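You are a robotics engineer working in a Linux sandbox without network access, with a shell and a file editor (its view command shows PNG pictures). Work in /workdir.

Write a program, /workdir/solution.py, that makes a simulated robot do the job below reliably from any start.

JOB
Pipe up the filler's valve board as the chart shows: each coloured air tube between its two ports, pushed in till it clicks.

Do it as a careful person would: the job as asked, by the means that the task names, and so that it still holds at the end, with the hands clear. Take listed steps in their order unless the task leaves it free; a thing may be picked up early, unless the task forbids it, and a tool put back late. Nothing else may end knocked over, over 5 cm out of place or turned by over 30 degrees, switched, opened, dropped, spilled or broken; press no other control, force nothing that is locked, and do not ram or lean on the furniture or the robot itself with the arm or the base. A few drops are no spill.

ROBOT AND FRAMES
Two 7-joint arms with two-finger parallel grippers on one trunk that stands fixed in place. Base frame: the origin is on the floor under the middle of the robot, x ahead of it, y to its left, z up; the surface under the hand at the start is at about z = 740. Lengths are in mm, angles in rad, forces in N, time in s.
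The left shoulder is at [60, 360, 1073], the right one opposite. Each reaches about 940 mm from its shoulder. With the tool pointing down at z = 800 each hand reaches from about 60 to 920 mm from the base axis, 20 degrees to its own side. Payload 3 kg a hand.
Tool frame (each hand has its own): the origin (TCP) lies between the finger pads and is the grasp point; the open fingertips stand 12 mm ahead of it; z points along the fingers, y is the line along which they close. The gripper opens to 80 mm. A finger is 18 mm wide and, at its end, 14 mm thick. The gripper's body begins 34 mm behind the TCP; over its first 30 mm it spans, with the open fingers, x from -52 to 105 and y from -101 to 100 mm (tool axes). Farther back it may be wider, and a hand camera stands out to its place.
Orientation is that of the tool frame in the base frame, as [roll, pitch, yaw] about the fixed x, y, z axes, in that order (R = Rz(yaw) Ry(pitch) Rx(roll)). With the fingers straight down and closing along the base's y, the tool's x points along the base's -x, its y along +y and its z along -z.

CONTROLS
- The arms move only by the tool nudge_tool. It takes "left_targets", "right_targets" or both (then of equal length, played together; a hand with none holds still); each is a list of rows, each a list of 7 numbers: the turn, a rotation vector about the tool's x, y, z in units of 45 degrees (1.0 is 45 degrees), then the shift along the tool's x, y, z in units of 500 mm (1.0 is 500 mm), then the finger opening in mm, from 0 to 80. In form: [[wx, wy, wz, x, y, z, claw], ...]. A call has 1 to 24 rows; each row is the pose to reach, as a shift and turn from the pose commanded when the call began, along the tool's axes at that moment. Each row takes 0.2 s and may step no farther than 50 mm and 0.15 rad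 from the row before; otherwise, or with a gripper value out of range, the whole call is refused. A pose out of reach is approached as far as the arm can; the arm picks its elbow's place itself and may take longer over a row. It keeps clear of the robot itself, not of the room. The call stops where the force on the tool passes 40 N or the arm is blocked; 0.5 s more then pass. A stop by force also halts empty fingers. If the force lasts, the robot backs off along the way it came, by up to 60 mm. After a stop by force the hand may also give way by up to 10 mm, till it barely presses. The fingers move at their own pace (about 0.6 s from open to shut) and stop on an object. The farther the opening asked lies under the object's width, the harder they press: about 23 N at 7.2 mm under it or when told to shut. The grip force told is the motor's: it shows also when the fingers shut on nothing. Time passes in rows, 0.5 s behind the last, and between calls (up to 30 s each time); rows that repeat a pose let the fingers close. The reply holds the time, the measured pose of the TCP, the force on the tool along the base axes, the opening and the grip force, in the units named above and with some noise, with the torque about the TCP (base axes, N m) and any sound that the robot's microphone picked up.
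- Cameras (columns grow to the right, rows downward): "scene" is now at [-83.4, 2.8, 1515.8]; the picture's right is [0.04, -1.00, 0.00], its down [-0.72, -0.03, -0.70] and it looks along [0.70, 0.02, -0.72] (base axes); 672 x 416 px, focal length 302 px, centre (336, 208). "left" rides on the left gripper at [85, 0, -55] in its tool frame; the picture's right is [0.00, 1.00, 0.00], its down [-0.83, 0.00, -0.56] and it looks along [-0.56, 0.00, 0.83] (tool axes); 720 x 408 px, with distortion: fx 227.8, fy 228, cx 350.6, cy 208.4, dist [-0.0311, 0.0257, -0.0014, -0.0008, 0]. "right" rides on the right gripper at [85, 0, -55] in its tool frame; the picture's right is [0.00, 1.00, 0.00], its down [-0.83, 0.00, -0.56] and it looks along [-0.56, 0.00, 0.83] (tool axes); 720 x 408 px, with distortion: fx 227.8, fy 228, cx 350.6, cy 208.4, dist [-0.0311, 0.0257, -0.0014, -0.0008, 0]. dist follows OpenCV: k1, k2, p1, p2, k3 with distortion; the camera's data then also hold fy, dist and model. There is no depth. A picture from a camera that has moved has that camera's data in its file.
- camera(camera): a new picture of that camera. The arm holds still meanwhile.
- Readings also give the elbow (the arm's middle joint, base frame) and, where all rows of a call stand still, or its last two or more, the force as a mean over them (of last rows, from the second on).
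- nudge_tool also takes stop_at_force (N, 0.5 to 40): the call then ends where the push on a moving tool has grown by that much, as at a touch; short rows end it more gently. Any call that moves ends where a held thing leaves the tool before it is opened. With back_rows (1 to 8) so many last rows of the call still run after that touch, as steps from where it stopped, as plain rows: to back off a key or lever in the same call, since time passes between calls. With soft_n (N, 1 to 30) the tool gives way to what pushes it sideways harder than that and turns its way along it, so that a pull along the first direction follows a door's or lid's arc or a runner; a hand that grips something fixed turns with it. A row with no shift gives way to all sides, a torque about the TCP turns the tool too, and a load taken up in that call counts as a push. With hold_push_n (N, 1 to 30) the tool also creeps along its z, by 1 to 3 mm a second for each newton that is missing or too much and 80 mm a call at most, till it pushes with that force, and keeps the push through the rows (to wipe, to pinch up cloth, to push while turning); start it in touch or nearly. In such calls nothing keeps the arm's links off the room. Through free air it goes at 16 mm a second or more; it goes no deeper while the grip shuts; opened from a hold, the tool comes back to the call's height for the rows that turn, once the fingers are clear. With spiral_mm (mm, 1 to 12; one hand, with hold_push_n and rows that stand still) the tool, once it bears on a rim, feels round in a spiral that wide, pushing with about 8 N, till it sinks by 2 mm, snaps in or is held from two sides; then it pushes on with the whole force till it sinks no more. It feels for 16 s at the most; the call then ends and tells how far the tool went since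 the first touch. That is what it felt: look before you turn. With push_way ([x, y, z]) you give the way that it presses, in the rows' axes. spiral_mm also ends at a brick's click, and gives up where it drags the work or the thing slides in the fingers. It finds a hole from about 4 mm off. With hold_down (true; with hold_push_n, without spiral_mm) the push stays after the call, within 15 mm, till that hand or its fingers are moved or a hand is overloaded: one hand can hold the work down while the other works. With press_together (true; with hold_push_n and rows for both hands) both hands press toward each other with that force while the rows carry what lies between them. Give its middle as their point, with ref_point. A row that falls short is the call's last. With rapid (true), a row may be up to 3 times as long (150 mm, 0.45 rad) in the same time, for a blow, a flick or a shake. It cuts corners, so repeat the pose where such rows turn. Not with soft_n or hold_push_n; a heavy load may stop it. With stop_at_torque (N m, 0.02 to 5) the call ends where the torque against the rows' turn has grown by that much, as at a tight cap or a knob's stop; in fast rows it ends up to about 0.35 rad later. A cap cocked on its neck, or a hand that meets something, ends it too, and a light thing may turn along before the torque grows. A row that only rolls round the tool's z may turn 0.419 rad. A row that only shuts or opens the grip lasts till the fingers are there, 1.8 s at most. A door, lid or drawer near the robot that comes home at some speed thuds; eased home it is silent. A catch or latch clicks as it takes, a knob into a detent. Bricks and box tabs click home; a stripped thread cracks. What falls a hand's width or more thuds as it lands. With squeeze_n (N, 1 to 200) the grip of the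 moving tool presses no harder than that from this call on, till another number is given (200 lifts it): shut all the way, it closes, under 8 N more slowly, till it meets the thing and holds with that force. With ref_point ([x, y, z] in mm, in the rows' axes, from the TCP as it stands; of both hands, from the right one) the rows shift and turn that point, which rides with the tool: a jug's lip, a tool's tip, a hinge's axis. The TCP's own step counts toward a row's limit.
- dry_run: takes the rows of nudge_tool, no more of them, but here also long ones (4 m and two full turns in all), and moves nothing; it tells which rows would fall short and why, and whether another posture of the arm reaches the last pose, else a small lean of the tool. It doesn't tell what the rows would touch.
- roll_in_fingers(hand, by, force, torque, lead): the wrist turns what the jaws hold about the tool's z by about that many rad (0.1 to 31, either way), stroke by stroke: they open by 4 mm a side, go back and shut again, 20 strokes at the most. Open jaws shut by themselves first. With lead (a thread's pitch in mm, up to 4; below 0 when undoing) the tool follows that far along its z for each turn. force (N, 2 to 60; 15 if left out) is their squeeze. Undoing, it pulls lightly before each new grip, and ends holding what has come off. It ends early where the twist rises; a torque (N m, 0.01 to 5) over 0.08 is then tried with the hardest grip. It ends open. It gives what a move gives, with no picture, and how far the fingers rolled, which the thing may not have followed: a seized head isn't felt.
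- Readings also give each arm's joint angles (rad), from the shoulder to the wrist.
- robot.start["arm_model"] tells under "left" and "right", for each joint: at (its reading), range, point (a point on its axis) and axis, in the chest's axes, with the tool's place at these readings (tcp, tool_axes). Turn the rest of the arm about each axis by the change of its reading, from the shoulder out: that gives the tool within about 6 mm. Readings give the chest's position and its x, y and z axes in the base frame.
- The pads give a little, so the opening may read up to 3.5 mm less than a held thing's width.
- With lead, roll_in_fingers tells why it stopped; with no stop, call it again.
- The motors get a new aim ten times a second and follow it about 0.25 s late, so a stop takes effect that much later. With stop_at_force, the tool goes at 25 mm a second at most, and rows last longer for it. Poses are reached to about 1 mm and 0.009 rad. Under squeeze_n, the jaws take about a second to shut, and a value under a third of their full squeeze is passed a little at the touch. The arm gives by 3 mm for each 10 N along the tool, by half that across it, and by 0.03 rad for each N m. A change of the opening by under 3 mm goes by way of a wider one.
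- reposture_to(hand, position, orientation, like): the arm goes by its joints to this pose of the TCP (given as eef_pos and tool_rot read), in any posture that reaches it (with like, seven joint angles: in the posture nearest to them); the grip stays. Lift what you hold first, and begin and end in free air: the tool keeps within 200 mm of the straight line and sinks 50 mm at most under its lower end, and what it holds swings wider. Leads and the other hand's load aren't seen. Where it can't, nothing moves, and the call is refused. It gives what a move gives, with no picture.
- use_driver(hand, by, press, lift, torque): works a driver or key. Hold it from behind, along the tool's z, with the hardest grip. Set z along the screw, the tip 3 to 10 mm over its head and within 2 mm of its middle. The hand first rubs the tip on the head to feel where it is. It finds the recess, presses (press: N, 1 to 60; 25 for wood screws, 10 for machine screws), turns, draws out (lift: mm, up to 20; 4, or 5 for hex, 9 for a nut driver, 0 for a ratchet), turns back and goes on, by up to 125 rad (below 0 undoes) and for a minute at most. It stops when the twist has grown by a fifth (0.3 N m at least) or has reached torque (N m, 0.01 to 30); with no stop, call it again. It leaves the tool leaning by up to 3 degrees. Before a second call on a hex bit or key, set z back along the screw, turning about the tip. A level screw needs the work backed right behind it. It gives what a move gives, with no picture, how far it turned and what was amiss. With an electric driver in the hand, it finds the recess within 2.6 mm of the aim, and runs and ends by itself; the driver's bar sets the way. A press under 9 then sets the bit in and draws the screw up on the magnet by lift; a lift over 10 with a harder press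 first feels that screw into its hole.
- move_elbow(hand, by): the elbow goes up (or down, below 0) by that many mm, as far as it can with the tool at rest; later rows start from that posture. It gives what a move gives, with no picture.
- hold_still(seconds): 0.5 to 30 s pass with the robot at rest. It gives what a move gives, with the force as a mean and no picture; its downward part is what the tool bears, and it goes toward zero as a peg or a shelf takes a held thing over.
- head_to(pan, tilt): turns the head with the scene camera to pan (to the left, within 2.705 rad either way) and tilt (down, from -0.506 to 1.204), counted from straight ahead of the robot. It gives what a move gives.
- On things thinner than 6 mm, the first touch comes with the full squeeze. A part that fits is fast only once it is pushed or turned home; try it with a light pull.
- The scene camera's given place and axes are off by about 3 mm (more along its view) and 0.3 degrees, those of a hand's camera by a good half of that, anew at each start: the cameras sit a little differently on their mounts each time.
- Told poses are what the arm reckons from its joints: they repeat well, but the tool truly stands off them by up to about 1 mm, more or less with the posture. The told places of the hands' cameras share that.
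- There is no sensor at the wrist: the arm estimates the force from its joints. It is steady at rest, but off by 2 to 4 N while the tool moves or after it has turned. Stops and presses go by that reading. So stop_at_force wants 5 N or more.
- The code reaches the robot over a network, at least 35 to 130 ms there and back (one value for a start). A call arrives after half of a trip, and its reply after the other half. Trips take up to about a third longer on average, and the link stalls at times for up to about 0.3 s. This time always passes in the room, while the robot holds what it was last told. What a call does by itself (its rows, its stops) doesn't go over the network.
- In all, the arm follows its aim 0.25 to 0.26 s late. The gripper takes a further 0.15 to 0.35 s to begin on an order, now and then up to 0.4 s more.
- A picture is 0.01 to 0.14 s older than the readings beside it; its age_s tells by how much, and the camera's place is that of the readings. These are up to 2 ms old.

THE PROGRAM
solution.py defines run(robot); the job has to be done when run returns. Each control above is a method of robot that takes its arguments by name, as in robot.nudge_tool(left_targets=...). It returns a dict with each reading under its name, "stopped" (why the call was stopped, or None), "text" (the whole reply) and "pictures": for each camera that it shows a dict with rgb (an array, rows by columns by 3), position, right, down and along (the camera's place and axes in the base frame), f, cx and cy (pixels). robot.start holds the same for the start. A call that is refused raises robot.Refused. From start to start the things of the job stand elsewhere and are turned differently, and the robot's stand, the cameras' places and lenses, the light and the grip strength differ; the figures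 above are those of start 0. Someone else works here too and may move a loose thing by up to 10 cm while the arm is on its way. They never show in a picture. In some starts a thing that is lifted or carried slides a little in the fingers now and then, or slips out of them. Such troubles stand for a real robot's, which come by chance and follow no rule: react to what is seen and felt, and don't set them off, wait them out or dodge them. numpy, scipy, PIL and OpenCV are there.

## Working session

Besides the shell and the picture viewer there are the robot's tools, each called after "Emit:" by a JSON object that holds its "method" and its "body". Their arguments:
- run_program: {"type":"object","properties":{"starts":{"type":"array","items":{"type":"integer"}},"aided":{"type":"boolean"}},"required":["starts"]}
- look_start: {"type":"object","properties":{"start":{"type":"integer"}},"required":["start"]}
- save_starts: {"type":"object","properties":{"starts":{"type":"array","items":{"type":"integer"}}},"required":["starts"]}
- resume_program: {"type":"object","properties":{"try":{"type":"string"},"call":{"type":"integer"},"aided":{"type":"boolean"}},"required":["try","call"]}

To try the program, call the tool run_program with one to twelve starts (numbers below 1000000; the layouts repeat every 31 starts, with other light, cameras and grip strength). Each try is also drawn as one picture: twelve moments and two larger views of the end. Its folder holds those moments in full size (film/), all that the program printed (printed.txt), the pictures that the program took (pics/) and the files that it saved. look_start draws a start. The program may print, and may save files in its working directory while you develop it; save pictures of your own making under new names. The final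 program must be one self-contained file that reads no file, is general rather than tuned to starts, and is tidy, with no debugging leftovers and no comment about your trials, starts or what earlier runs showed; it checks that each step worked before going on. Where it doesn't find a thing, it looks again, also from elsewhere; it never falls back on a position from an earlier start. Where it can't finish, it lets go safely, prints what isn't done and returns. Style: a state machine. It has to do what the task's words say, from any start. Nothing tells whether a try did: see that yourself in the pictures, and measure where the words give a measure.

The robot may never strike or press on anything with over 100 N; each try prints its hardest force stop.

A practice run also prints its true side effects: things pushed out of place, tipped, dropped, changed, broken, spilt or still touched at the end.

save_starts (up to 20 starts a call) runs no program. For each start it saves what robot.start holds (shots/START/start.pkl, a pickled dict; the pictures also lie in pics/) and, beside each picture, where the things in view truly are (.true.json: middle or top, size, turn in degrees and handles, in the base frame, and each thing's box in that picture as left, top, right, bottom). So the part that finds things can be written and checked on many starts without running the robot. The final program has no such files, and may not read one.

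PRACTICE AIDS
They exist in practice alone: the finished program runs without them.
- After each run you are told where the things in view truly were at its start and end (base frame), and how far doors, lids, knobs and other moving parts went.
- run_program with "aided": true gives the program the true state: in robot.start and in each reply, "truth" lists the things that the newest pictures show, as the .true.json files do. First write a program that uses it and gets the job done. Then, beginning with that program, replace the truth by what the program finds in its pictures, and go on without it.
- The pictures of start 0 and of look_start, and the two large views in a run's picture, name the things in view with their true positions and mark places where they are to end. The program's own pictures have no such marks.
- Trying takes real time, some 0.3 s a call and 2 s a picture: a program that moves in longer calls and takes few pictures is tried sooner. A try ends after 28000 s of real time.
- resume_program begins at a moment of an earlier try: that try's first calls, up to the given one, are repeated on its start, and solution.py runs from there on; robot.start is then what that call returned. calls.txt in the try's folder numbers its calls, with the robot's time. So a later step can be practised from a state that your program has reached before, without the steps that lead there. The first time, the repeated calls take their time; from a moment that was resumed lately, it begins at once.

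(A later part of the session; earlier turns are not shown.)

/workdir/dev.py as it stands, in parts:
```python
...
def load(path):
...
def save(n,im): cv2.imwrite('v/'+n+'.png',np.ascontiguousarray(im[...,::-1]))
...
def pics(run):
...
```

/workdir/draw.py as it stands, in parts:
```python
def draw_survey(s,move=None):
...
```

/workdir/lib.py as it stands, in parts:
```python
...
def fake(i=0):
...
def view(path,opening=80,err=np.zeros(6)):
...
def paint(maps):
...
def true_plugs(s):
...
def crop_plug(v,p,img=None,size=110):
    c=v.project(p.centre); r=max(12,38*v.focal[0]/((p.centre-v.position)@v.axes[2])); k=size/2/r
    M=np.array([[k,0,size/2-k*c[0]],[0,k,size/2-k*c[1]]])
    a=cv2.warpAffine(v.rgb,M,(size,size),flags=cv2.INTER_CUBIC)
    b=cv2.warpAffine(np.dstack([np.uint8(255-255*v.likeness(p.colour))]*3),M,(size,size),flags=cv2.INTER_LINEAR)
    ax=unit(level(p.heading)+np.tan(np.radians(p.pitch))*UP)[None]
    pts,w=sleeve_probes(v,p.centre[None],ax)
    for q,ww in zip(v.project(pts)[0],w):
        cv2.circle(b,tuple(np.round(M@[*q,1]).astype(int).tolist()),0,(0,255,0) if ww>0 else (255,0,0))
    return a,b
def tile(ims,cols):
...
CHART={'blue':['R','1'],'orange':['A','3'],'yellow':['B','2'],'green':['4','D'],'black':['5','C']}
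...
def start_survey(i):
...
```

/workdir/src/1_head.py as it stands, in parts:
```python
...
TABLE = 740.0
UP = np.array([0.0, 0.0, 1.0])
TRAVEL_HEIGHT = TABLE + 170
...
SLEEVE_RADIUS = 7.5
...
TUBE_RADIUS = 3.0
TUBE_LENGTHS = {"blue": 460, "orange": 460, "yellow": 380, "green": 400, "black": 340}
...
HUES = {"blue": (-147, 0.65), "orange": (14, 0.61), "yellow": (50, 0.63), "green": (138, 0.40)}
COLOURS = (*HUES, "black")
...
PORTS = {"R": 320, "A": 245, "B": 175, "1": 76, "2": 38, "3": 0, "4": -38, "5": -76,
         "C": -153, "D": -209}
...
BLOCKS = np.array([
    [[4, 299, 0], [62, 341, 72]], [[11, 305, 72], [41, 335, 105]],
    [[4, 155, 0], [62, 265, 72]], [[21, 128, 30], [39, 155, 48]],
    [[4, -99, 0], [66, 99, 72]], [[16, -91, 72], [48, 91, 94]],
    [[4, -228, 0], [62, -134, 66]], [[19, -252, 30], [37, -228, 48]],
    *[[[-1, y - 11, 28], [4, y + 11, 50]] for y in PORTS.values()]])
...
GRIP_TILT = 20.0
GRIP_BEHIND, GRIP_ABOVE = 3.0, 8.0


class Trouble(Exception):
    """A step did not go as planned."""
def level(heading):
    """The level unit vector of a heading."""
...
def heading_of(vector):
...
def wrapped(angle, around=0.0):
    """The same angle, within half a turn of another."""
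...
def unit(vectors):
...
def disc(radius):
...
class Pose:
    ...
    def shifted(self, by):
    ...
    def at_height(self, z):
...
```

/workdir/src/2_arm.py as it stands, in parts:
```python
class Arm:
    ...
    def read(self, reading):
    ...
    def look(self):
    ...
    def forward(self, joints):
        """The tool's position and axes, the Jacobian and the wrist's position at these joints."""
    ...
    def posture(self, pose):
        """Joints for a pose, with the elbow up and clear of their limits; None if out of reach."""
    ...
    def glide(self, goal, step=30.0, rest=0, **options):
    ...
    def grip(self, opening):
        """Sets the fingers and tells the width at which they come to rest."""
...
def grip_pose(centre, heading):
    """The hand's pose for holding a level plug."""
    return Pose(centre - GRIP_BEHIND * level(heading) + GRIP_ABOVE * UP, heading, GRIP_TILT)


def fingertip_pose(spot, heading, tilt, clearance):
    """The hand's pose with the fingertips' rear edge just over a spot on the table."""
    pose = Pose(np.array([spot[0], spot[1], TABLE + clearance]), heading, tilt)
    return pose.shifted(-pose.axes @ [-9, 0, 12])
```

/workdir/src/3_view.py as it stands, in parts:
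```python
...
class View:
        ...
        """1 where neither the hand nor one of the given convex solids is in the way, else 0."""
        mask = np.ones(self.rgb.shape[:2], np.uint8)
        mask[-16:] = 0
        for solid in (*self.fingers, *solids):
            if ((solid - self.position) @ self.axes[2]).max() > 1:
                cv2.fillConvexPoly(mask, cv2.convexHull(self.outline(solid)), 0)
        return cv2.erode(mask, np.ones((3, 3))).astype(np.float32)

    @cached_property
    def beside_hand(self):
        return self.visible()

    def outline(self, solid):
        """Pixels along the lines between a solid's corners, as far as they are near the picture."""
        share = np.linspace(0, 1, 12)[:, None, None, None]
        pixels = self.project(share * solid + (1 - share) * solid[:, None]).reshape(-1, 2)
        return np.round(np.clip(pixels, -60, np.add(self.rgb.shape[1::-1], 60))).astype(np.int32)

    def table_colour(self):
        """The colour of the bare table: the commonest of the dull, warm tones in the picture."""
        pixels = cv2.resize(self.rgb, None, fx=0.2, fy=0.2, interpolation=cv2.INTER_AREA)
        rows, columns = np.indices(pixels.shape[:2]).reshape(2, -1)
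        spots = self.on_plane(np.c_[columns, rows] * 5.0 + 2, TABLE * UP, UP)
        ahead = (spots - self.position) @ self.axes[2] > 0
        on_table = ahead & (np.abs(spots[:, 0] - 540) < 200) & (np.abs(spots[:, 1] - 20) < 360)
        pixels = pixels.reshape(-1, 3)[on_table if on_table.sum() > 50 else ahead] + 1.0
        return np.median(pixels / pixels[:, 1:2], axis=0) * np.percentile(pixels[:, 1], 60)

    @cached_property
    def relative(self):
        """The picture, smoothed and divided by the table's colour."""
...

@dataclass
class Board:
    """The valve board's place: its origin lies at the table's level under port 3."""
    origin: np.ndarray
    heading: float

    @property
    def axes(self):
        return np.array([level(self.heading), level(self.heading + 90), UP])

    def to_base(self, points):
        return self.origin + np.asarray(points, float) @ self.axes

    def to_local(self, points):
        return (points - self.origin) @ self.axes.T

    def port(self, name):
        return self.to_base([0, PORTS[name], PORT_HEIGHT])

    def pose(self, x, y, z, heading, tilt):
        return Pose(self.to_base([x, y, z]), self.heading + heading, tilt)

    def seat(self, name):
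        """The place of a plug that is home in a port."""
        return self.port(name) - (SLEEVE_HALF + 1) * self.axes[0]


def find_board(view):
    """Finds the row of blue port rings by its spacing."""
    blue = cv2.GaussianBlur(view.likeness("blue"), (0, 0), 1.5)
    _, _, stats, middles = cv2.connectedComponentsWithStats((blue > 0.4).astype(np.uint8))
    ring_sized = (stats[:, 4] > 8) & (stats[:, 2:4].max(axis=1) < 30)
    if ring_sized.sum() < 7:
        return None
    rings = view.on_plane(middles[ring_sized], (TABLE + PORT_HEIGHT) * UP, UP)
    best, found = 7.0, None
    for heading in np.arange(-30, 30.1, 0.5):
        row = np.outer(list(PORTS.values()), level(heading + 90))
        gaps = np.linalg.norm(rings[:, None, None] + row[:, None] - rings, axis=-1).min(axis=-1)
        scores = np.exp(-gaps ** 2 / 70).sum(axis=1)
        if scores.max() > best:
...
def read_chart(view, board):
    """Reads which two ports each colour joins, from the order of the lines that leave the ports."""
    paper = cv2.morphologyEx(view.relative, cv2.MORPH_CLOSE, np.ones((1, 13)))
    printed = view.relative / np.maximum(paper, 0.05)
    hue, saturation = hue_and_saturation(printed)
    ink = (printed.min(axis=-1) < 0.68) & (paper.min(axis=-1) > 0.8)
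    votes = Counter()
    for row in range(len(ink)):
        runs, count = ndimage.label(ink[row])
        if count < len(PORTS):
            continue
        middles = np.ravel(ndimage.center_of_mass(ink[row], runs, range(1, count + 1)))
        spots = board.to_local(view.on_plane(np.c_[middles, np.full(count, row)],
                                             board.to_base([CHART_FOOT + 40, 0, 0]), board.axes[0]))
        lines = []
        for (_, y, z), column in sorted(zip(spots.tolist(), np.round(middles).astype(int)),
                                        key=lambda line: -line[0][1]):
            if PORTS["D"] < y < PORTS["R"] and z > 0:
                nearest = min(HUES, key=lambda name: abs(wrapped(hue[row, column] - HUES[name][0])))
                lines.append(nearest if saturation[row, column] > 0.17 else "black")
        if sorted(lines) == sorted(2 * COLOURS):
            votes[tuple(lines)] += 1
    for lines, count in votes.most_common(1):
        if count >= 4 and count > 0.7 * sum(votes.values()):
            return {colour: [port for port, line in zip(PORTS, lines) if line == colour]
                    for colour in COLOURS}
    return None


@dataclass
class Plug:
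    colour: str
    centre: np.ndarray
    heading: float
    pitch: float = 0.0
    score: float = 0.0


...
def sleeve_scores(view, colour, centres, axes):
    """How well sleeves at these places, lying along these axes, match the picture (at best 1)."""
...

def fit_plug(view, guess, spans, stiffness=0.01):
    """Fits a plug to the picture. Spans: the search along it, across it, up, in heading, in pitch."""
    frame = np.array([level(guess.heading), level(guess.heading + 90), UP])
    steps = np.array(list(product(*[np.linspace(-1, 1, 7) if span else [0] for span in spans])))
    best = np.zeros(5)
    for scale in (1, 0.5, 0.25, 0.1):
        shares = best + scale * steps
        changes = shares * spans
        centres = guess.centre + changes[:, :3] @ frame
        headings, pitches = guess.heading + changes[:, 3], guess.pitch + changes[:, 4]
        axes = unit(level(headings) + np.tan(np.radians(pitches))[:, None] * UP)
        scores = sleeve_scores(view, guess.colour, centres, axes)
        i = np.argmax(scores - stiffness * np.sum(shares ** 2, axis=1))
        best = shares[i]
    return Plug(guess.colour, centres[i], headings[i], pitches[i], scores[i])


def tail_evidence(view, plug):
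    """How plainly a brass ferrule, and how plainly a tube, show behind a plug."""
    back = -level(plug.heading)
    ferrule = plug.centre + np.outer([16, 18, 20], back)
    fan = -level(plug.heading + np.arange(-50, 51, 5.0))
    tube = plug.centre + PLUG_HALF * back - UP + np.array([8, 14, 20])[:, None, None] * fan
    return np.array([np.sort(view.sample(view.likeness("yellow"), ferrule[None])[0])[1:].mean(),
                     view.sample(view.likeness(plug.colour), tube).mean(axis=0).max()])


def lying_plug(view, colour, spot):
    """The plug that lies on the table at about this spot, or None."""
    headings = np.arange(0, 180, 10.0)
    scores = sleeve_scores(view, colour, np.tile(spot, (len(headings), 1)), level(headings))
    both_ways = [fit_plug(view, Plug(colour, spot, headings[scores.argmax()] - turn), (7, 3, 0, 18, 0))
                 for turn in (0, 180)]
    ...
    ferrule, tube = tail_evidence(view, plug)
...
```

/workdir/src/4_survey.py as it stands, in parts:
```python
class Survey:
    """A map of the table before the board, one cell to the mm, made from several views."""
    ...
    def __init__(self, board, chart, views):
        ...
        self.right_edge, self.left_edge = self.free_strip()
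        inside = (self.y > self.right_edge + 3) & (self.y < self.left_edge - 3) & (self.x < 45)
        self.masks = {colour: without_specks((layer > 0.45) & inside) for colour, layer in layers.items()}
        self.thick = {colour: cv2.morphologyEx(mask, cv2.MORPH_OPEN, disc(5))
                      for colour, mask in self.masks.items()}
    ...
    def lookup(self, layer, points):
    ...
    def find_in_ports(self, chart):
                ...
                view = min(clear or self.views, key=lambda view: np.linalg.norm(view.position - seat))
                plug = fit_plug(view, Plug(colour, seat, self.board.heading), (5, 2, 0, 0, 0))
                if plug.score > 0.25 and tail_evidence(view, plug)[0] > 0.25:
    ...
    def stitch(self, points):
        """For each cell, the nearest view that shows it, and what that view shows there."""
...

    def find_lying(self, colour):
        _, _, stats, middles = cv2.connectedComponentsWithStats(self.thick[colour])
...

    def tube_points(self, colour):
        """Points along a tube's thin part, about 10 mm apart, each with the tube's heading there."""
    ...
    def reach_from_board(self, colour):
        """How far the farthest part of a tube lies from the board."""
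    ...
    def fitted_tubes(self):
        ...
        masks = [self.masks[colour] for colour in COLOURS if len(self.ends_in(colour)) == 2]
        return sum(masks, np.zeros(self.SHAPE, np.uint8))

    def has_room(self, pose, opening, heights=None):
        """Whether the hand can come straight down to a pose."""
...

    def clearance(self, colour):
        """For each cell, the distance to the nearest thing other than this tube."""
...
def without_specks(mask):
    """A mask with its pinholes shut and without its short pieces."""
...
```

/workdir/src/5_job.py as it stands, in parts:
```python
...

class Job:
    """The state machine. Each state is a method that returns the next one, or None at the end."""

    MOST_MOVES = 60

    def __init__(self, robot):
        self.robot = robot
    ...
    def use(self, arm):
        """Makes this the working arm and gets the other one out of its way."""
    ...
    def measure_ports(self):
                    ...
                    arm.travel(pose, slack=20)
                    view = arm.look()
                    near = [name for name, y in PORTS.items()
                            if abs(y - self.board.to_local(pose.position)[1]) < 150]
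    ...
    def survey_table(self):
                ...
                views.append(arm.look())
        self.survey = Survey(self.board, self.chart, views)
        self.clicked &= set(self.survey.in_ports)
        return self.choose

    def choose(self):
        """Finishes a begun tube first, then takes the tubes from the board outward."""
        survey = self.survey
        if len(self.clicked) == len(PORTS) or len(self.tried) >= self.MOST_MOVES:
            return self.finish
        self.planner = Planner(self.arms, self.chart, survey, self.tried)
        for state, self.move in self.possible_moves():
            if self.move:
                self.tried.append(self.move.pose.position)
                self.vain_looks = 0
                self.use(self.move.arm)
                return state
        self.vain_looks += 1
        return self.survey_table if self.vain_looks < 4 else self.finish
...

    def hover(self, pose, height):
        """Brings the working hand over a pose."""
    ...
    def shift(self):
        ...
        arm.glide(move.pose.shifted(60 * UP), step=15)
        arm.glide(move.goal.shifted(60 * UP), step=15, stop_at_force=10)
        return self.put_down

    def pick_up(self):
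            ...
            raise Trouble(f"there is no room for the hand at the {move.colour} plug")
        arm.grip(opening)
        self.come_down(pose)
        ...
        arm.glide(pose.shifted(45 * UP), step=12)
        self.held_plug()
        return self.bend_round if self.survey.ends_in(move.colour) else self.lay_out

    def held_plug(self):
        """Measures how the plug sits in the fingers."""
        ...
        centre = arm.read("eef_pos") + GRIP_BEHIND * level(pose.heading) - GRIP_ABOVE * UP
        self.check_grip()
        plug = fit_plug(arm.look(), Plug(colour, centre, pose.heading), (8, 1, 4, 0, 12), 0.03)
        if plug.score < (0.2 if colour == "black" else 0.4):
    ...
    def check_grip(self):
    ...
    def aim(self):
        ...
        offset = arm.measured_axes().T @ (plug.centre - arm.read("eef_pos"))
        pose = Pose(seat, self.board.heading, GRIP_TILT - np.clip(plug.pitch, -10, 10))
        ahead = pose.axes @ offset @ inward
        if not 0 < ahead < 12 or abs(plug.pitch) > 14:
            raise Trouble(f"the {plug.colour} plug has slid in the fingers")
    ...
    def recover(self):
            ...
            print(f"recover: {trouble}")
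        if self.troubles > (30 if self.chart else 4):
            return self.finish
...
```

View /workdir/v/a.png

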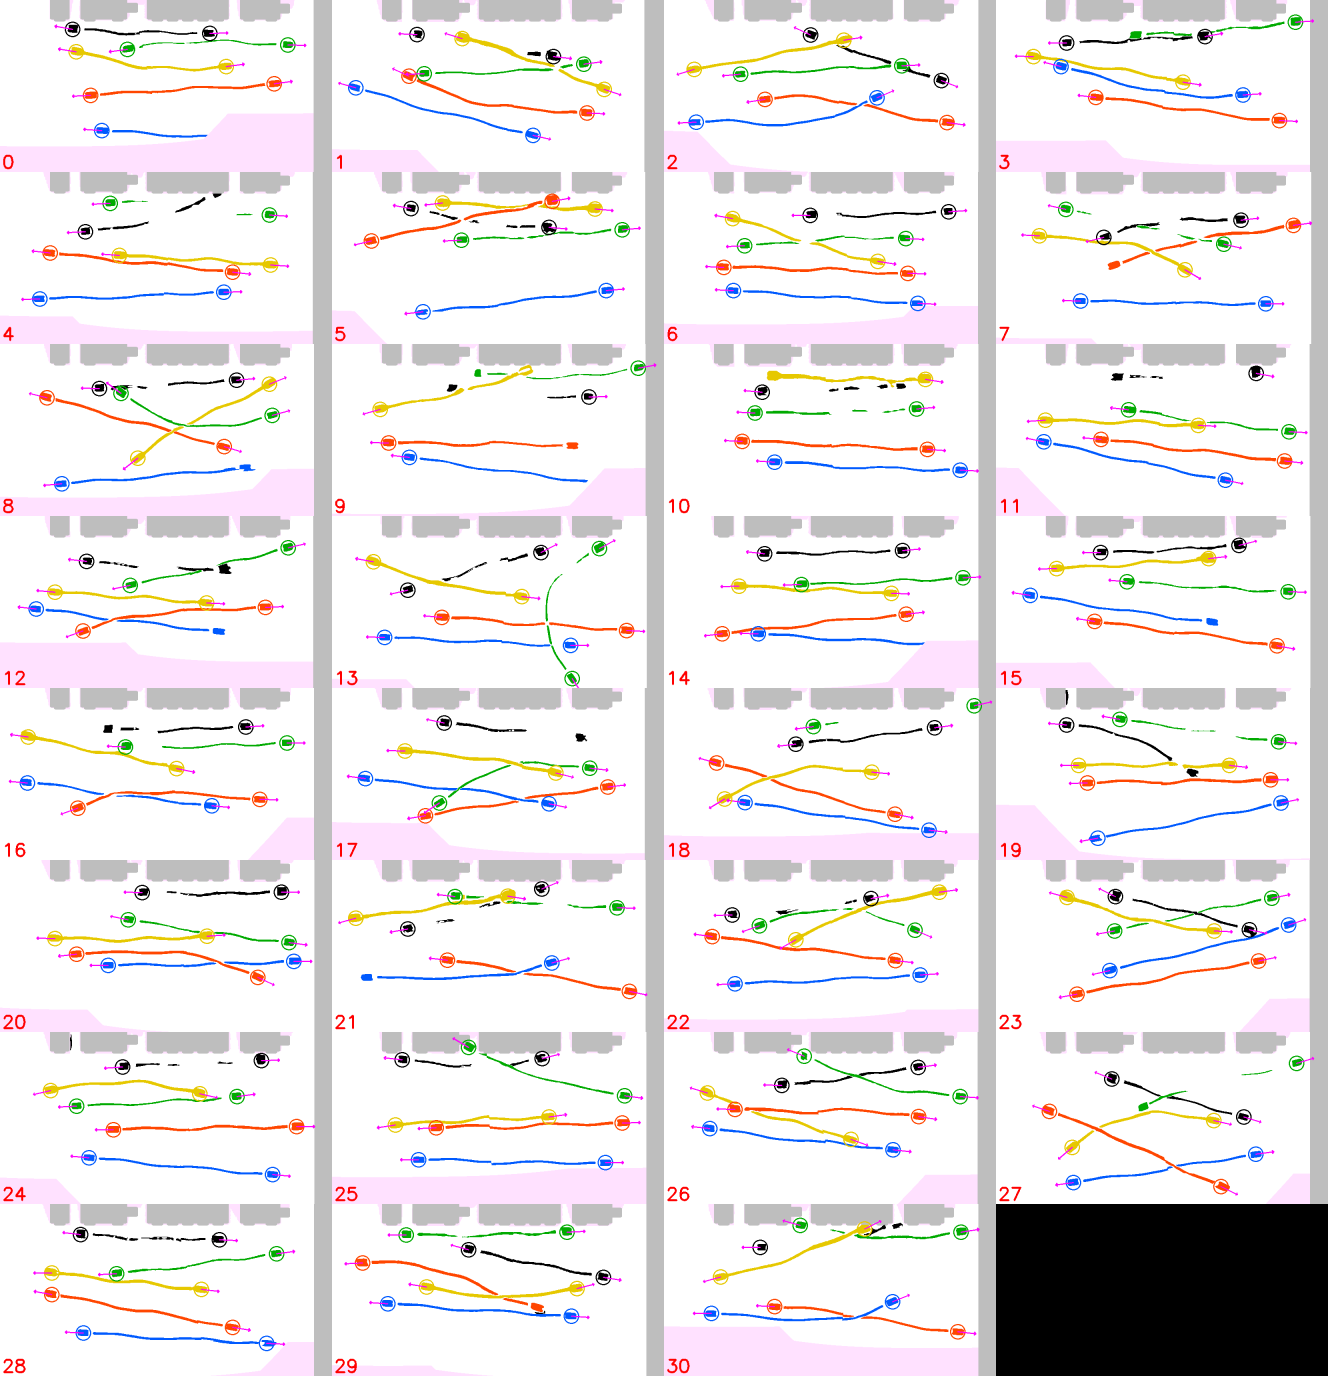

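```bash
cd /workdir && python3 - <<'E'
s=open('src/5_job.py').read()
job=s[s.index("class Job:"):]
plan='''@dataclass
class Move:
    """What a hand is to do next with a tube: where it comes down, and where it goes from there."""
    state: str
    arm: Arm
    colour: str
    pose: Pose
    opening: float
    port: str = None
    goal: Pose = None


class Planner:
    """Chooses the next move from a survey."""

    PINCH_OPENING = 18
    RAKE_DEPTH = 130

    def __init__(self, arms, chart, survey, tried):
        self.arms, self.chart, self.survey, self.tried = arms, chart, survey, tried
        self.board = survey.board

    def moves(self, clicked):
        """Yields the moves to consider, the most pressing first; None stands for an impossible one."""
        survey = self.survey
        for port in survey.in_ports:
            if port not in clicked:
                yield self.regrip(port)
        by_depth = sorted(COLOURS, key=survey.reach_from_board)
        begun = [colour for colour in by_depth if len(survey.ends_in(colour)) == 1]
        loose = [colour for colour in by_depth if not survey.ends_in(colour)]
        for colour in begun:
            yield self.pick(colour)
            yield self.shift(colour)
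        yield from self.draw_out([colour for colour in loose if self.is_trapped(colour)])
        for colour in loose:
            move = self.pick(colour)
            if move:
                for other in loose:
                    if other != colour and self.is_trapped(other, once_fitted=colour):
                        yield self.shift(other)
                yield move
            elif survey.reach_from_board(colour) < 200:
                yield self.shift(colour)
        for colour in loose:
            yield self.shift(colour)
        yield from self.draw_out(begun + loose)

    def draw_out(self, colours):
        """Rakes one of these tubes away from the board, after clearing other tubes from its way."""
        strokes = [stroke for colour in colours for stroke in self.strokes(colour)]
        for _, move, in_way in sorted(strokes, key=lambda stroke: stroke[0]):
            for arm in sorted(self.arms, key=lambda arm: self.stretch(arm, move.pose.position)):
                if self.reaches(arm, move.pose) and self.reaches(arm, move.goal):
                    for other in sorted(in_way, key=self.survey.reach_from_board, reverse=True):
                        yield self.shift(other, near=move.goal.position)
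                    yield replace(move, arm=arm)

    def repeats(self, colour, pose):
        """How often a hand came down for this tube about here before."""
        return sum(move.colour == colour and np.linalg.norm(pose.position - move.pose.position) < 15
                   for move in self.tried)

    def stretch(self, arm, position):
        return np.linalg.norm((position - arm.chest - arm.model["point"][0])[:2])

    def reaches(self, arm, pose):
        """Whether an arm can work at a pose, with its wrist clear of the things beside the strip."""
        joints = arm.posture(pose)
        if joints is None or arm.posture(pose.at_height(TRAVEL_HEIGHT)) is None:
            return False
        _, y, z = self.board.to_local(arm.forward(joints)[3])
        return z > 175 or y > self.survey.right_edge + 110

    def windings(self, arm, heading):
        """The ways in which an arm's wrist might be wound to a heading."""
        middle = 105 * arm.side
        nearest = wrapped(heading, middle)
        return [h for h in (nearest, nearest - 360, nearest + 360) if abs(h - middle) < 195]

    def seat_pose(self, port):
        return grip_pose(self.board.seat(port), self.board.heading)

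    def closing_arm(self, colour, port):
        """The arm that bends a tube into a plain bow when its last end goes into this port."""
        return self.arms[self.chart[colour].index(port)]

    def other_port(self, colour, port):
        return next(other for other in self.chart[colour] if other != port)

    def is_trapped(self, colour, once_fitted=None):
        """Whether the board and the fitted tubes leave a hand no room to take this tube."""
        survey = self.survey
        heights = survey.lasting_heights
        if once_fitted:
            left, right = (PORTS[port] for port in self.chart[once_fitted])
            covered = ((survey.x > -TUBE_LENGTHS[once_fitted] / 2)
                       & (survey.y > right - 25) & (survey.y < left + 25))
            heights = np.maximum(heights, 30 * covered)
        pinches = sum(survey.has_room(pinch_pose(point, heading + turn), self.PINCH_OPENING, heights)
                      for point, heading in survey.tube_points(colour) for turn in (0, 180))
        return pinches < 4 and not any(survey.has_room(grip_pose(plug.centre, plug.heading), 32, heights)
                                       for plug in survey.plugs[colour])

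    def grip_opening(self, colour, pose, spare=0):
        """An opening with which the fingers come down round this plug and nothing else."""
        for width in (32, 28, 24, 21):
            if (width - spare > 20 and self.survey.has_room(pose, width + spare)
                    and self.survey.alone_between(colour, pose, width + spare)):
                return width
        return None

    def regrip(self, port):
        """Takes hold of a plug that sits in its port."""
        plug = self.survey.in_ports[port]
        short = np.clip((self.board.seat(port) - plug.centre) @ self.board.axes[0], 1, 7)
        pose = self.seat_pose(port).shifted(-short * self.board.axes[0])
        arm = min(self.arms, key=lambda arm: self.stretch(arm, pose.position))
        if self.repeats(plug.colour, pose) >= 3:
            return None
        return Move("regrip", arm, plug.colour, pose, 24, port)

    def pick(self, colour):
        """Takes a lying plug to a port."""
        ends_in, options = self.survey.ends_in(colour), []
        for plug, port, arm in product(self.survey.plugs[colour], self.chart[colour], self.arms):
            other = self.other_port(colour, port)
            visits = [(arm, self.seat_pose(port))]
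            if not ends_in:
                headings = self.windings(arm, plug.heading)
                visits.append((self.closing_arm(colour, other), self.seat_pose(other)))
            elif ends_in == [other] and arm is self.closing_arm(colour, port):
                chord = wrapped(heading_of(plug.centre - self.board.port(other)), 180 * arm.side)
                headings = [wrapped(plug.heading, chord)]
            else:
                continue
            for heading in headings:
                pose = grip_pose(plug.centre, heading)
                opening, repeats = self.grip_opening(colour, pose, spare=3), self.repeats(colour, pose)
                if opening and repeats < 2 and all(self.reaches(*at) for at in [*visits, (arm, pose)]):
                    cost = (max(self.stretch(hand, at.position) for hand, at in visits)
                            + 0.5 * abs(heading - 105 * arm.side) - 8 * opening + 200 * repeats)
                    options.append((cost, Move("pick_up", arm, colour, pose, opening, port)))
        return min(options, key=lambda option: option[0], default=(0, None))[1]

    def landing(self, colour, port, shares=(0.92, 0.8), avoid=()):
        """A free spot for the loose plug of a tube whose other end is in this port."""
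        side = self.closing_arm(colour, self.other_port(colour, port)).side
        clearance, options = self.survey.clearance(colour), []
        for share, angle in product(shares, np.arange(-35, 56, 2.5)):
            way = level(self.board.heading + 180 - side * angle)
            spot = self.board.seat(port) + share * TUBE_LENGTHS[colour] * way
            spot[2] = TABLE + SLEEVE_RADIUS
            room = self.survey.lookup(clearance, spot + np.outer([-15, 0, 15], way)).min()
            x, y, _ = self.board.to_local(spot)
            beside = min(y - self.survey.right_edge, self.survey.left_edge - y)
            score = (min(room, 60) - 0.2 * abs(angle - 15) + 80 * share
                     - max(0, 130 - beside) - max(0, -400 - x)
                     - sum(max(0, 70 - np.linalg.norm(spot - plug.centre)) for plug in avoid))
            options.append((score, spot))
        return max(options, key=lambda option: option[0])[1]

    def free_spot(self, colour, point):
        """A roomy spot far from the board, about abreast of a point."""
        survey = self.survey
        abreast = np.clip(self.board.to_local(point)[1], -110, 230)
        score = (np.minimum(survey.clearance(colour), 80)
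                 - 0.3 * np.hypot(survey.x + 340, survey.y - abreast) - np.maximum(-390 - survey.x, 0))
        return survey.to_base(np.unravel_index(score.argmax(), score.shape), SLEEVE_RADIUS)

    def shift(self, colour, near=None):
        """Pinches a tube, near a plug if it can, and lays that part down in the open."""
        survey = self.survey
        ends_in, plugs = survey.ends_in(colour), survey.plugs[colour]
        options = []
        for (point, heading), arm, turn in product(survey.tube_points(colour), self.arms, (0, 180)):
            if any(np.linalg.norm(point - self.board.seat(port)) < 150 for port in ends_in):
                continue
            to_plug = min((np.linalg.norm(plug.centre - point) for plug in plugs), default=100)
            pose = pinch_pose(point, self.windings(arm, heading + turn)[0])
            if (survey.has_room(pose, self.PINCH_OPENING + 2)
                    and survey.alone_between(colour, pose, self.PINCH_OPENING + 2)):
                cost = (abs(to_plug - 50) + 0.3 * abs(pose.heading - 105 * arm.side)
                        + 0.3 * self.stretch(arm, point) + 150 * self.repeats(colour, pose)
                        + (0 if near is None else 0.7 * np.linalg.norm(point - near))
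                        + (0 if survey.has_room(pose, self.PINCH_OPENING + 14) else 30))
                options.append((cost, to_plug, Move("shift", arm, colour, pose, self.PINCH_OPENING)))
        for _, to_plug, move in sorted(options, key=lambda option: option[0]):
            if not self.reaches(move.arm, move.pose):
                continue
            if ends_in:
                spot = self.landing(colour, ends_in[0], (0.85, 0.75, 0.65), avoid=plugs)
                spot -= to_plug * unit(spot - self.board.seat(ends_in[0]))
            else:
                spot = self.free_spot(colour, move.pose.position)
            move.goal = pinch_pose(spot, move.pose.heading)
            if self.reaches(move.arm, move.goal):
                return move
        return None

    def strokes(self, colour):
        """Yields ways to rake a tube with the shut fingers: cost, move and the tubes in the way."""
        survey = self.survey
        for point, along in survey.tube_points(colour):
            to_plug = min((plug.centre - point for plug in survey.plugs[colour]),
                          key=np.linalg.norm, default=60 * level(along))
            if np.linalg.norm(to_plug) < 40:
                continue
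            wanted = max(self.RAKE_DEPTH + self.board.to_local(point)[0], 45)
            for turn, behind, tilt in product((0, 25, -25, 60, -60), (13, 9, 20, 30), (25, 38)):
                heading = self.board.heading + turn
                pose = fingertip_pose(point + behind * level(heading), heading, tilt)
                askew = abs(wrapped(2 * (along - heading - 90))) / 2
                if askew > 50 or not survey.has_room(pose, 0):
                    continue
                length = behind + wanted / max(np.cos(np.radians(turn)), 0.8)
                goal = self.stroke_end(pose, length)
                if goal:
                    in_way = self.tubes_in_lane(point + behind * level(heading), heading, length, to_plug)
                    in_way.discard(colour)
                    cost = (abs(np.linalg.norm(to_plug) - 55) + abs(turn) + 3 * abs(behind - 13) + tilt
                            + 0.5 * askew + 100 * self.repeats(colour, pose)
                            + sum(100 + 150 * (survey.reach_from_board(other) < 110) for other in in_way))
                    yield cost, Move("rake", None, colour, pose, 0, goal=goal), in_way
                    break

    def stroke_end(self, start, length):
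        """Where a stroke ends; None if the board, a fitted tube or the strip's edge is in its way."""
        survey = self.survey
        edge, back = start.position + start.axes @ FINGERTIP_EDGE, -level(start.heading)
        sweep = np.array([a * back + b * start.axes[:, 1] for a in range(0, 24, 2) for b in (-16, 0, 16)])
        for gone in np.linspace(10, length, 8):
            spot = edge + gone * back
            pose = fingertip_pose(spot, start.heading, max(start.tilt - gone / 10, 15))
            if (survey.lookup(survey.fitted_tubes, spot + sweep).any() or self.board.to_local(spot)[0] < -420
                    or not survey.has_room(pose, 0, survey.fixed_heights)):
                return None
        return pose

    def tubes_in_lane(self, start, heading, length, to_plug):
        """The tubes that a stroke would meet, or that would leave no room for the fingers after it."""
        across = np.arange(-30, min(np.linalg.norm(to_plug), 70) + 15, 3)[:, None] * unit(to_plug)
        lane = start + across[:, None] - np.arange(0, length + 42, 3)[:, None] * level(heading)
        return {colour for colour in COLOURS if len(self.survey.ends_in(colour)) < 2
                and self.survey.lookup(self.survey.masks[colour], lane).any()}


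'''
open('src/5_plan.py','w').write(plan)
a=job.index("    def choose(self):"); b=job.index("    def hover(")
job=job[:a]+'''    def choose(self):
        if len(self.clicked) == len(PORTS) or len(self.tried) >= self.MOST_MOVES:
            return self.finish
        self.move = next(filter(None, self.planner.moves(self.clicked)), None)
        if self.move is None:
            self.vain_looks += 1
            return self.survey_table if self.vain_looks < 4 else self.finish
        self.vain_looks = 0
        self.tried.append(self.move)
        self.use(self.move.arm)
        return getattr(self, self.move.state)

'''+job[b:]
job=job.replace('''        self.survey = Survey(self.board, self.chart, views)
        self.clicked &= set(self.survey.in_ports)
        return self.choose
''','''        self.take_in(views)
        self.clicked &= set(self.survey.in_ports)
        return self.choose

    def take_in(self, views):
        self.survey = Survey(self.board, self.chart, views)
        self.planner = Planner(self.arms, self.chart, self.survey, self.tried)
''')
a=job.index("        view = arm.look()\n        survey = Survey"); b=job.index("        arm.grip(opening)")
job=job[:a]+'''        self.take_in([*self.survey.views, arm.look()])
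        poses = [grip_pose(plug.centre, wrapped(plug.heading, pose.heading))
                 for plug in self.survey.plugs[move.colour]]
        pose = min(poses, key=lambda near: np.linalg.norm(near.position - pose.position), default=None)
        if (pose is None or np.linalg.norm(pose.position - move.pose.position) > 15
                or abs(pose.heading - move.pose.heading) > 25):
            raise Trouble(f"the {move.colour} plug is not where it was")
        opening = self.planner.grip_opening(move.colour, pose)
        if opening is None:
            self.tried.append(move)
            return self.choose
'''+job[b:]
job=job.replace("(8, 1, 4, 0, 12), 0.03)","(8, 1, 0), 0.03)")
job=job.replace("        self.held_plug()\n        return self.bend","        self.check_grip()\n        return self.bend")
job=job.replace("GRIP_TILT - np.clip(plug.pitch, -10, 10))","GRIP_TILT)").replace("if not 0 < ahead < 12 or abs(plug.pitch) > 14:","if not -0.5 < ahead < 10:")
job=job.replace("    MOST_MOVES = 60\n","    MOST_MOVES = 60\n    MOST_TROUBLES = 30\n").replace("(30 if self.chart","(self.MOST_TROUBLES if self.chart")
job=job.replace('''        arm.glide(move.goal.shifted(60 * UP), step=15, stop_at_force=10)
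''','''        gentle = {"stop_at_force": 10} if self.survey.ends_in(move.colour) else {}
        arm.glide(move.goal.shifted(60 * UP), step=15, **gentle)
''')
open('src/6_job.py','w').write(job)
import os; os.remove('src/5_job.py')

s=open('src/2_arm.py').read()
s=s[:s.index("def fingertip_pose")]+'''def pinch_pose(spot, heading):
    """The hand's pose, fingers straight down, for pinching a tube that lies on the table."""
    return Pose(np.array([spot[0], spot[1], TABLE + FINGERTIP_GAP + FINGERTIP_EDGE[2]]), heading, 0.0)


def fingertip_pose(spot, heading, tilt):
    """The hand's pose with the fingertips' rear edge just over a spot on the table."""
    pose = Pose(np.array([spot[0], spot[1], TABLE + FINGERTIP_GAP]), heading, tilt)
    return pose.shifted(-pose.axes @ FINGERTIP_EDGE)


'''
open('src/2_arm.py','w').write(s)
s=open('src/1_head.py').read()
s=s.replace("GRIP_BEHIND, GRIP_ABOVE = 3.0, 8.0\n","GRIP_BEHIND, GRIP_ABOVE = 3.5, 8.3\nFINGERTIP_EDGE = np.array([-9.0, 0.0, 12.0])\nFINGERTIP_GAP = 1.7\n")
open('src/1_head.py','w').write(s)

s=open('src/3_view.py').read()
a=s.index("def fit_plug"); b=s.index("def tail_evidence")
s=s[:a]+'''def fit_plug(view, guess, spans, stiffness=0.01):
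    """Fits a level plug to the picture. Spans: the search along it, across it and in heading."""
    frame = np.array([level(guess.heading), level(guess.heading + 90)])
    steps = np.array(list(product(*[np.linspace(-1, 1, 7) if span else [0] for span in spans])))
    best = np.zeros(3)
    for scale in (1, 0.5, 0.25, 0.1):
        shares = best + scale * steps
        changes = shares * spans
        centres, headings = guess.centre + changes[:, :2] @ frame, guess.heading + changes[:, 2]
        scores = sleeve_scores(view, guess.colour, centres, level(headings))
        i = np.argmax(scores - stiffness * np.sum(shares ** 2, axis=1))
        best = shares[i]
    return Plug(guess.colour, centres[i], headings[i], scores[i])


'''+s[b:]
s=s.replace("    pitch: float = 0.0\n","").replace("(7, 3, 0, 18, 0)","(7, 3, 18)")
open('src/3_view.py','w').write(s)

s=open('src/4_survey.py').read()
s=s.replace("(5, 2, 0, 0, 0)","(5, 2, 0)")
a=s.index("    @cached_property\n    def heights"); b=s.index("    @cached_property\n    def fitted_tubes")
s=s[:a]+'''    @cached_property
    def lasting_heights(self):
        """The same, with the fitted tubes."""
        return np.maximum(self.fixed_heights, 20 * self.fitted_tubes)

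    @cached_property
    def heights(self):
        """The same, with all tubes and their plugs."""
        heights = self.lasting_heights
        for colour in COLOURS:
            heights = np.maximum(heights, self.masks[colour] * 2 * TUBE_RADIUS)
            heights = np.maximum(heights, self.thick[colour] * 2 * SLEEVE_RADIUS)
        return heights

'''+s[b:]
s=s.replace("        return sum(masks, np.zeros(self.SHAPE, np.uint8))","        return sum(masks, np.zeros(self.SHAPE)) > 0")
s=s.replace('''    def clearance(self, colour):''','''    def alone_between(self, colour, pose, opening):
        """Whether no other tube than this one would lie between the fingers."""
        gap = [(x, y, 12) for x in range(-9, 10, 3) for y in np.linspace(-opening, opening, 15) / 2]
        points = pose.position + np.array(gap) @ pose.axes.T
        return all(self.lookup(self.masks[other], points).sum() < 2 for other in COLOURS if other != colour)

    def find_clearance(self, colour):''')
s=s.replace("    def tube_points(self, colour):","    def find_tube_points(self, colour):")
s=s.replace('''for colour in COLOURS}

    def to_base''','''for colour in COLOURS}
        self.tube_points = lru_cache(self.find_tube_points)
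        self.clearance = lru_cache(self.find_clearance)

    def to_base''')
open('src/4_survey.py','w').write(s)
s=open('lib.py').read().replace("ax=unit(level(p.heading)+np.tan(np.radians(p.pitch))*UP)[None]","ax=level(p.heading)[None]")
s+='''
def run_survey(run,call,n=4):
    P=pics(run); d=os.path.dirname(os.path.dirname(next(iter(P.values())))); st=pickle.load(open(d+'/state.pkl','rb'))
    K=sorted(k for k in P if k<=call)[-n:]
    return Survey(Board(*st['board']),st['chart'],[view(P[k],err=st['err']['right' in P[k]]) for k in K])
'''
open('lib.py','w').write(s)
E
cat > t5.py <<'E'
from lib import *
ims=[]
SS=[run_survey('007_start0',489),run_survey('007_start0',108)]+[start_survey(i) for i in (4,7,11,21)]
for s,y in ((25,-44),(7,-44.4),(30,-94)):
    V=[view(f) for f in sorted(glob.glob(f'runs/006_start{s}/pics/*.png'))[3:]]
    SS.append(Survey(Board(np.array([759.2,y,740]),0),CHART,[v for v in V if abs(v.position[2]-1023)<5]))
for S in SS:
    _,L=S.stitch(S.to_base(np.moveaxis(np.indices(S.SHAPE),0,-1),5.))
    k=L['black']; o=paint({c:np.float32(L[c]>.3)*.4 for c in HUES})
    for t,c in ((.25,(255,150,255)),(.4,(255,0,0)),(.6,(0,0,255)),(.8,(0,0,0))): o[k>t]=c
    ims.append(cv2.resize(o[::-1,::-1][70:560,170:-150],None,fx=.65,fy=.65,interpolation=cv2.INTER_AREA))
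save('a',tile(ims,3))
E
python3 t5.py
```

```text
(no output)
```

View /workdir/v/a.png

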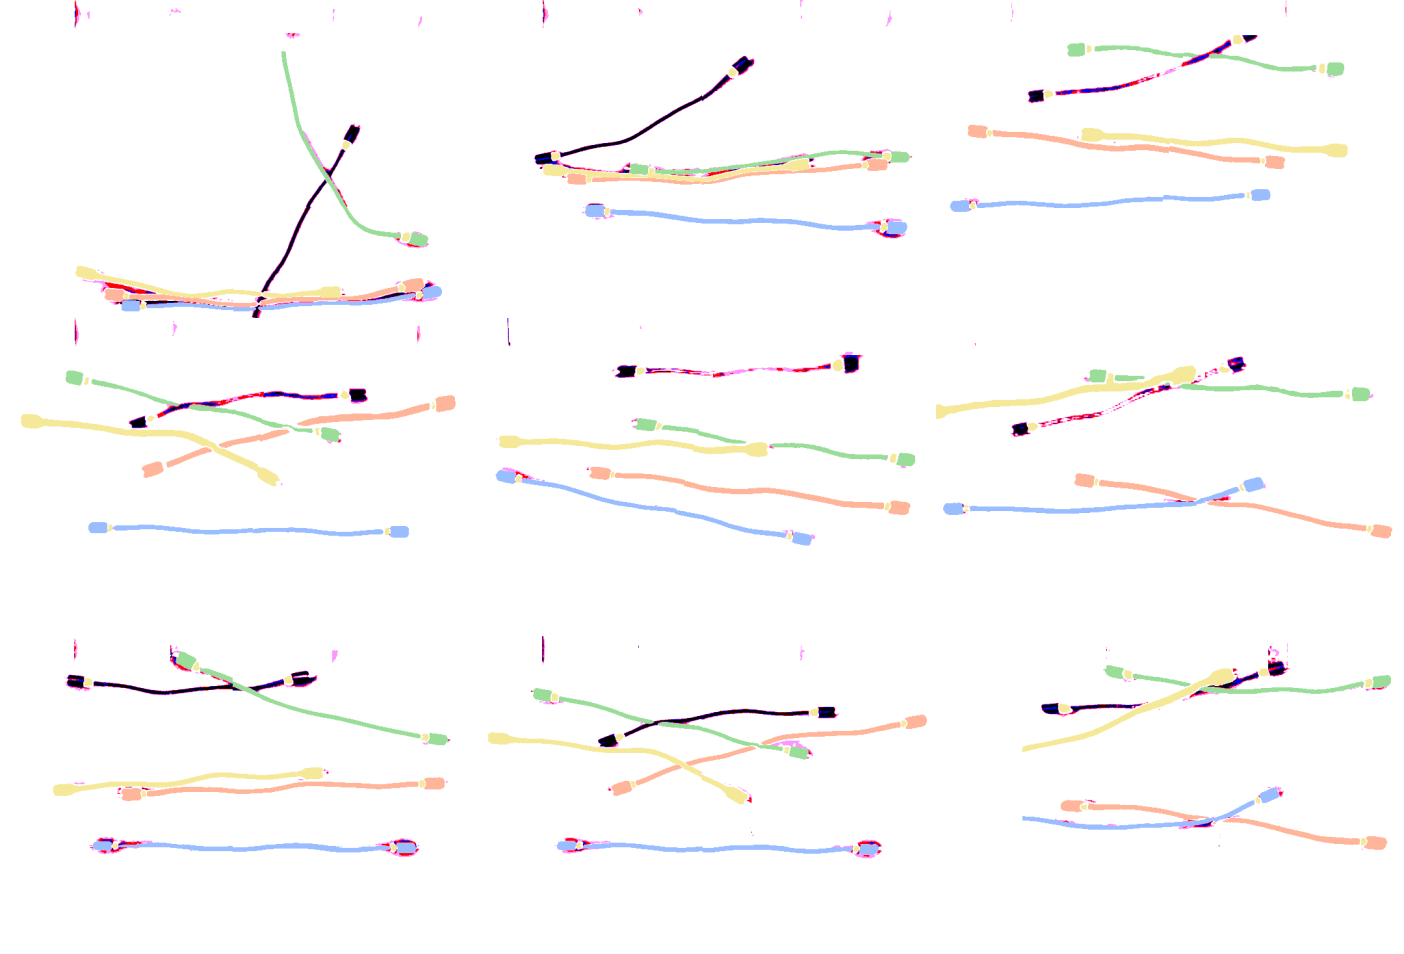

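```bash
cd /workdir && python3 - <<'E'
s=open('src/4_survey.py').read()
a=s.index("        inside = (self.y >"); b=s.index("        self.thick = {")
s=s[:a]+"        self.masks = self.tube_masks(layers)\n"+s[b:]
s=s.replace('''    def find_lying(self, colour):''','''    def tube_masks(self, layers):
        """Where each tube lies. Beside other things, where shadows fall, black has to be deep."""
        inside = (self.y > self.right_edge + 3) & (self.y < self.left_edge - 3) & (self.x < 45)
        masks = {colour: without_specks((layers[colour] > 0.42) & inside) for colour in HUES}
        shaded = (cv2.dilate(sum(masks.values()), disc(8)) > 0) | (self.x > 5)
        deep = cv2.morphologyEx(np.uint8(layers["black"] > 0.7), cv2.MORPH_OPEN, disc(2)) > 0
        masks["black"] = without_specks(((layers["black"] > 0.4) & ~shaded | deep) & inside)
        return masks

    def find_lying(self, colour):''')
open('src/4_survey.py','w').write(s)
E
cat > sim.py <<'E'
from lib import *
import time
def make(i):
    S=start_survey(i); b=S.board; T={}
    for c in COLOURS:
        P=[t for t in true_plugs(i) if t['name'].startswith(c)]
        P=[Plug(c,np.array(t['centre']),t['yaw']+90) for t in P] if len(P)==2 else S.plugs[c]
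        if len(P)<2: P=[P[0],Plug(c,P[0].centre-TUBE_LENGTHS[c]*level(P[0].heading),P[0].heading)]
        a,z=[b.to_local(p.centre)[:2] for p in P]; L=np.linalg.norm(z-a)
        da,dz=[level(p.heading)[:2]*np.sign(level(p.heading)[:2]@(z-a))*L*.6 for p in P]
        t=np.linspace(0,1,200)[:,None]; C=(2*t**3-3*t*t+1)*a+(t**3-2*t*t+t)*da+(3*t*t-2*t**3)*z+(t**3-t*t)*dz
        T[c]=resample(C,TUBE_LENGTHS[c]//10+1)
    return Board(b.origin+[2,1,0],0),T
def resample(C,n):
    s=np.r_[0,np.cumsum(np.linalg.norm(np.diff(C,axis=0),axis=1))]; u=np.linspace(0,s[-1],n)
    return np.c_[np.interp(u,s,C[:,0]),np.interp(u,s,C[:,1])]
def survey(b,T,inp):
    S=Survey.__new__(Survey); S.board=b; S.x,S.y=np.moveaxis(np.moveaxis(np.indices(S.SHAPE),0,-1)+S.CORNER,-1,0)
    S.in_ports={p:Plug(c,b.seat(p),0) for p,c in inp.items()}
    S.solids=[*BLOCKS,*[np.array([[-40,PORTS[p]-9,30],[0,PORTS[p]+9,48]]) for p in inp]]
    S.source=np.zeros(S.SHAPE,int); S.right_edge,S.left_edge=-318,445; S.masks={}; S.plugs={}
    px=lambda p:np.int32(np.round(p-S.CORNER))[...,::-1]
    for c,C in T.items():
        m=np.zeros(S.SHAPE,np.uint8); cv2.polylines(m,[px(C[2:-2]).copy()],False,1,5); S.plugs[c]=[]
        for e,f in [(C[-1],C[-3]),(C[0],C[2])][:2-len(S.ends_in(c))]:
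            d=unit(e-f); n=d[::-1]*[1,-1]; cv2.fillConvexPoly(m,px(np.array([e+13*d+7.5*n,e+13*d-7.5*n,e-13*d-7.5*n,e-13*d+7.5*n])).copy(),1)
            if e[1]>-305: S.plugs[c].append(Plug(c,b.to_base([*e,7.5]),heading_of(d)))
        S.masks[c]=m
    S.thick={c:cv2.morphologyEx(m,cv2.MORPH_OPEN,disc(5)) for c,m in S.masks.items()}
    S.tube_points=lru_cache(S.find_tube_points); S.clearance=lru_cache(S.find_clearance)
    return S
def drag(C,k,to):
    C=C.copy(); n=len(C); lo,hi=(0,k) if k<9 else (k,n-1) if k>n-10 else (k,k); d=(to-C[k])/30
    for _ in range(30):
        C[lo:hi+1]+=d
        for j in range(hi+1,n): C[j]+=d*np.exp(-(j-hi)/8); C[j]=C[j-1]+10*unit(C[j]-C[j-1])
        for j in range(lo-1,-1,-1): C[j]+=d*np.exp(-(lo-j)/8); C[j]=C[j+1]+10*unit(C[j]-C[j+1])
    return C
def play(i,ims=None):
    b,T=make(i); inp={}; tried=[]; arms=Job(fake(i)).arms; out=[]; tmax=0
    while len(inp)<10 and len(tried)<25:
        S=survey(b,T,inp); t=time.time(); P=Planner(arms,CHART,S,tried); m=next(filter(None,P.moves(set(inp))),None); tmax=max(tmax,time.time()-t)
        if ims is not None and not(m and m.state=='pick_up' and S.ends_in(m.colour)): ims.append(cv2.resize(draw_survey(S,m)[20:520,80:],None,fx=.38,fy=.38,interpolation=cv2.INTER_AREA))
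        if not m: out.append('STUCK'); break
        tried.append(m); c=m.colour; C=T[c]; loc=lambda p:b.to_local(p)[:2]
        out.append(m.port+m.arm.name[0] if m.port else m.state[:2]+'-'+c[:3])
        if m.state=='pick_up':
            y=PORTS[m.port]
            if S.ends_in(c):
                y0=PORTS[S.ends_in(c)[0]]; a=np.linspace(0,np.pi,50); w=abs(y-y0)/2; d=(TUBE_LENGTHS[c]-np.pi*w)/2+w*1.05
                T[c]=resample(np.c_[-14-d*np.abs(np.sin(a))**.8,(y+y0)/2+w*np.cos(a)],len(C))
            else: T[c]=resample(np.array([[-14,y],[-60,y],loc(P.landing(c,m.port))]),len(C))
            inp[m.port]=c
        else:
            a,z=[loc(p.position+(p.axes@[-12,0,12] if m.state=='rake' else 0)) for p in(m.pose,m.goal)]
            T[c]=drag(C,np.linalg.norm(C-a,axis=1).argmin(),z)
    print(i,' '.join(out),'cpu %.1f'%tmax,flush=True)
if __name__=='__main__':
    ims=[] if len(sys.argv)>1 else None
    for i in map(int,sys.argv[1:] or range(31)): play(i,ims)
    if ims: save('a',tile(ims,4))
E
time python3 sim.py
```

```text
0 sh-yel ra-bla sh-ora ra-gre 5l Cr sh-gre 1l Rl 2r Bl sh-gre 4r Dr sh-ora 3r Al cpu 0.5
1 sh-ora sh-gre ra-bla 5l Cr 2r Bl 1r Rl 3r Al 4r Dr cpu 0.4
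2 sh-yel sh-bla 4r Dr Al 3r 1r Rl Bl 2r 5r Cr cpu 0.3
3 sh-blu sh-blu sh-yel ra-bla sh-yel sh-bla ra-gre sh-gre Al 3r 1r Rl Bl 2r 4r Dr 5r Cr cpu 0.5
4 ra-gre sh-ora sh-yel ra-bla 4r Dr 5r Cr 1r Rl Bl 2r 3r Al cpu 0.4
5 sh-gre sh-gre ra-yel sh-yel sh-yel ra-bla 5r Cr 1l Rl ra-ora sh-ora 4r Dr 3r Al 2r Bl cpu 0.8
6 ra-bla sh-bla 4r Dr sh-yel Al 3r 1l Rl 5r Cr 2r Bl cpu 0.3
7 sh-bla Al 3r 4r Dr 2r Bl 1l Rl 5r Cr cpu 0.3
8 sh-ora sh-gre ra-bla 5l Cr 1l Rl 4r Dr sh-yel 2l Bl 3r Al cpu 0.4
9 ra-bla sh-bla ra-gre Bl 2r sh-gre Al 3r 1l Rl 5r Cr 4r Dr cpu 0.4
10 sh-gre ra-bla sh-bla ra-yel 2r Bl 3r Al 1l Rl 4r Dr 5r Cr cpu 0.4
11 sh-gre ra-bla 5r Cr Bl 2r Al 3r 1l Rl 4r Dr cpu 0.3
12 sh-yel ra-bla 5l Cr 4l Dr 3l Al 1r Rl 2l Bl cpu 0.4
13 5r Cr 2r Bl Al 3r 1r Rl 4r Dr cpu 0.2
14 sh-yel sh-gre ra-bla 5l Cr 3l Al 1l Rl 2l Bl 4l Dr cpu 0.3
15 sh-blu ra-yel sh-gre sh-yel sh-yel ra-bla 5r Cr Al 3r 1r Rl sh-gre 4r Dr 2r Bl cpu 0.5
16 ra-gre sh-gre sh-yel sh-yel ra-bla 5r Cr Al 3r 1r Rl 4r Dr 2r Bl cpu 0.4
17 sh-yel sh-yel ra-bla 5l Cr 4r Dr 3l Al 1l Rl 2l Bl cpu 0.3
18 ra-bla sh-yel sh-bla ra-gre 4l Dr Al 3r 1r Rl 2r Bl 5r Cr cpu 0.4
19 sh-ora ra-gre sh-gre Bl 2r 5r Cr 1l Rl 3r Al 4r Dr cpu 0.4
20 sh-gre ra-bla 5r Cr Bl 2r Al 3r 1l Rl 4r Dr cpu 0.3
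21 ra-gre sh-bla ra-yel sh-gre sh-yel 1r Rl 4r Dr 5r Cr Bl 2r sh-ora 3r Al cpu 0.4
22 sh-ora sh-gre ra-bla 5r Cr Bl 2r Rl 1r 3r Al 4r Dr cpu 0.4
23 sh-bla 4r Dr sh-yel sh-blu Al 3r Bl 2r 5r Cr 1l Rl cpu 0.3
24 sh-gre ra-yel sh-gre sh-yel sh-yel ra-bla 5r Cr Al 3r 1l Rl 4r Dr 2r Bl cpu 0.5
25 sh-ora ra-gre sh-yel ra-bla 5l Cr sh-gre 1l Rl 3r Al Bl 2r 4r Dr cpu 0.5
26 sh-ora ra-gre sh-gre sh-gre ra-bla 5r Cr 1l Rl 2r Bl 3r Al 4r Dr cpu 0.5
27 4l Dr sh-bla 2l Bl 1l Rl 3r Al 5r Cr cpu 0.2
28 sh-yel sh-gre sh-gre ra-bla 5r Cr Al 3r 1l Rl 2r Bl 4r Dr cpu 0.4
29 sh-ora sh-yel ra-gre 5r Cr 4l Dr 1l Rl Al 3r Bl 2r cpu 0.3
30 sh-yel sh-yel ra-bla 5r Cr Rl 1r 2r Bl sh-ora 3r Al STUCK cpu 0.5
real	1m37.857s
user	1m35.850s
sys	0m2.724s
```

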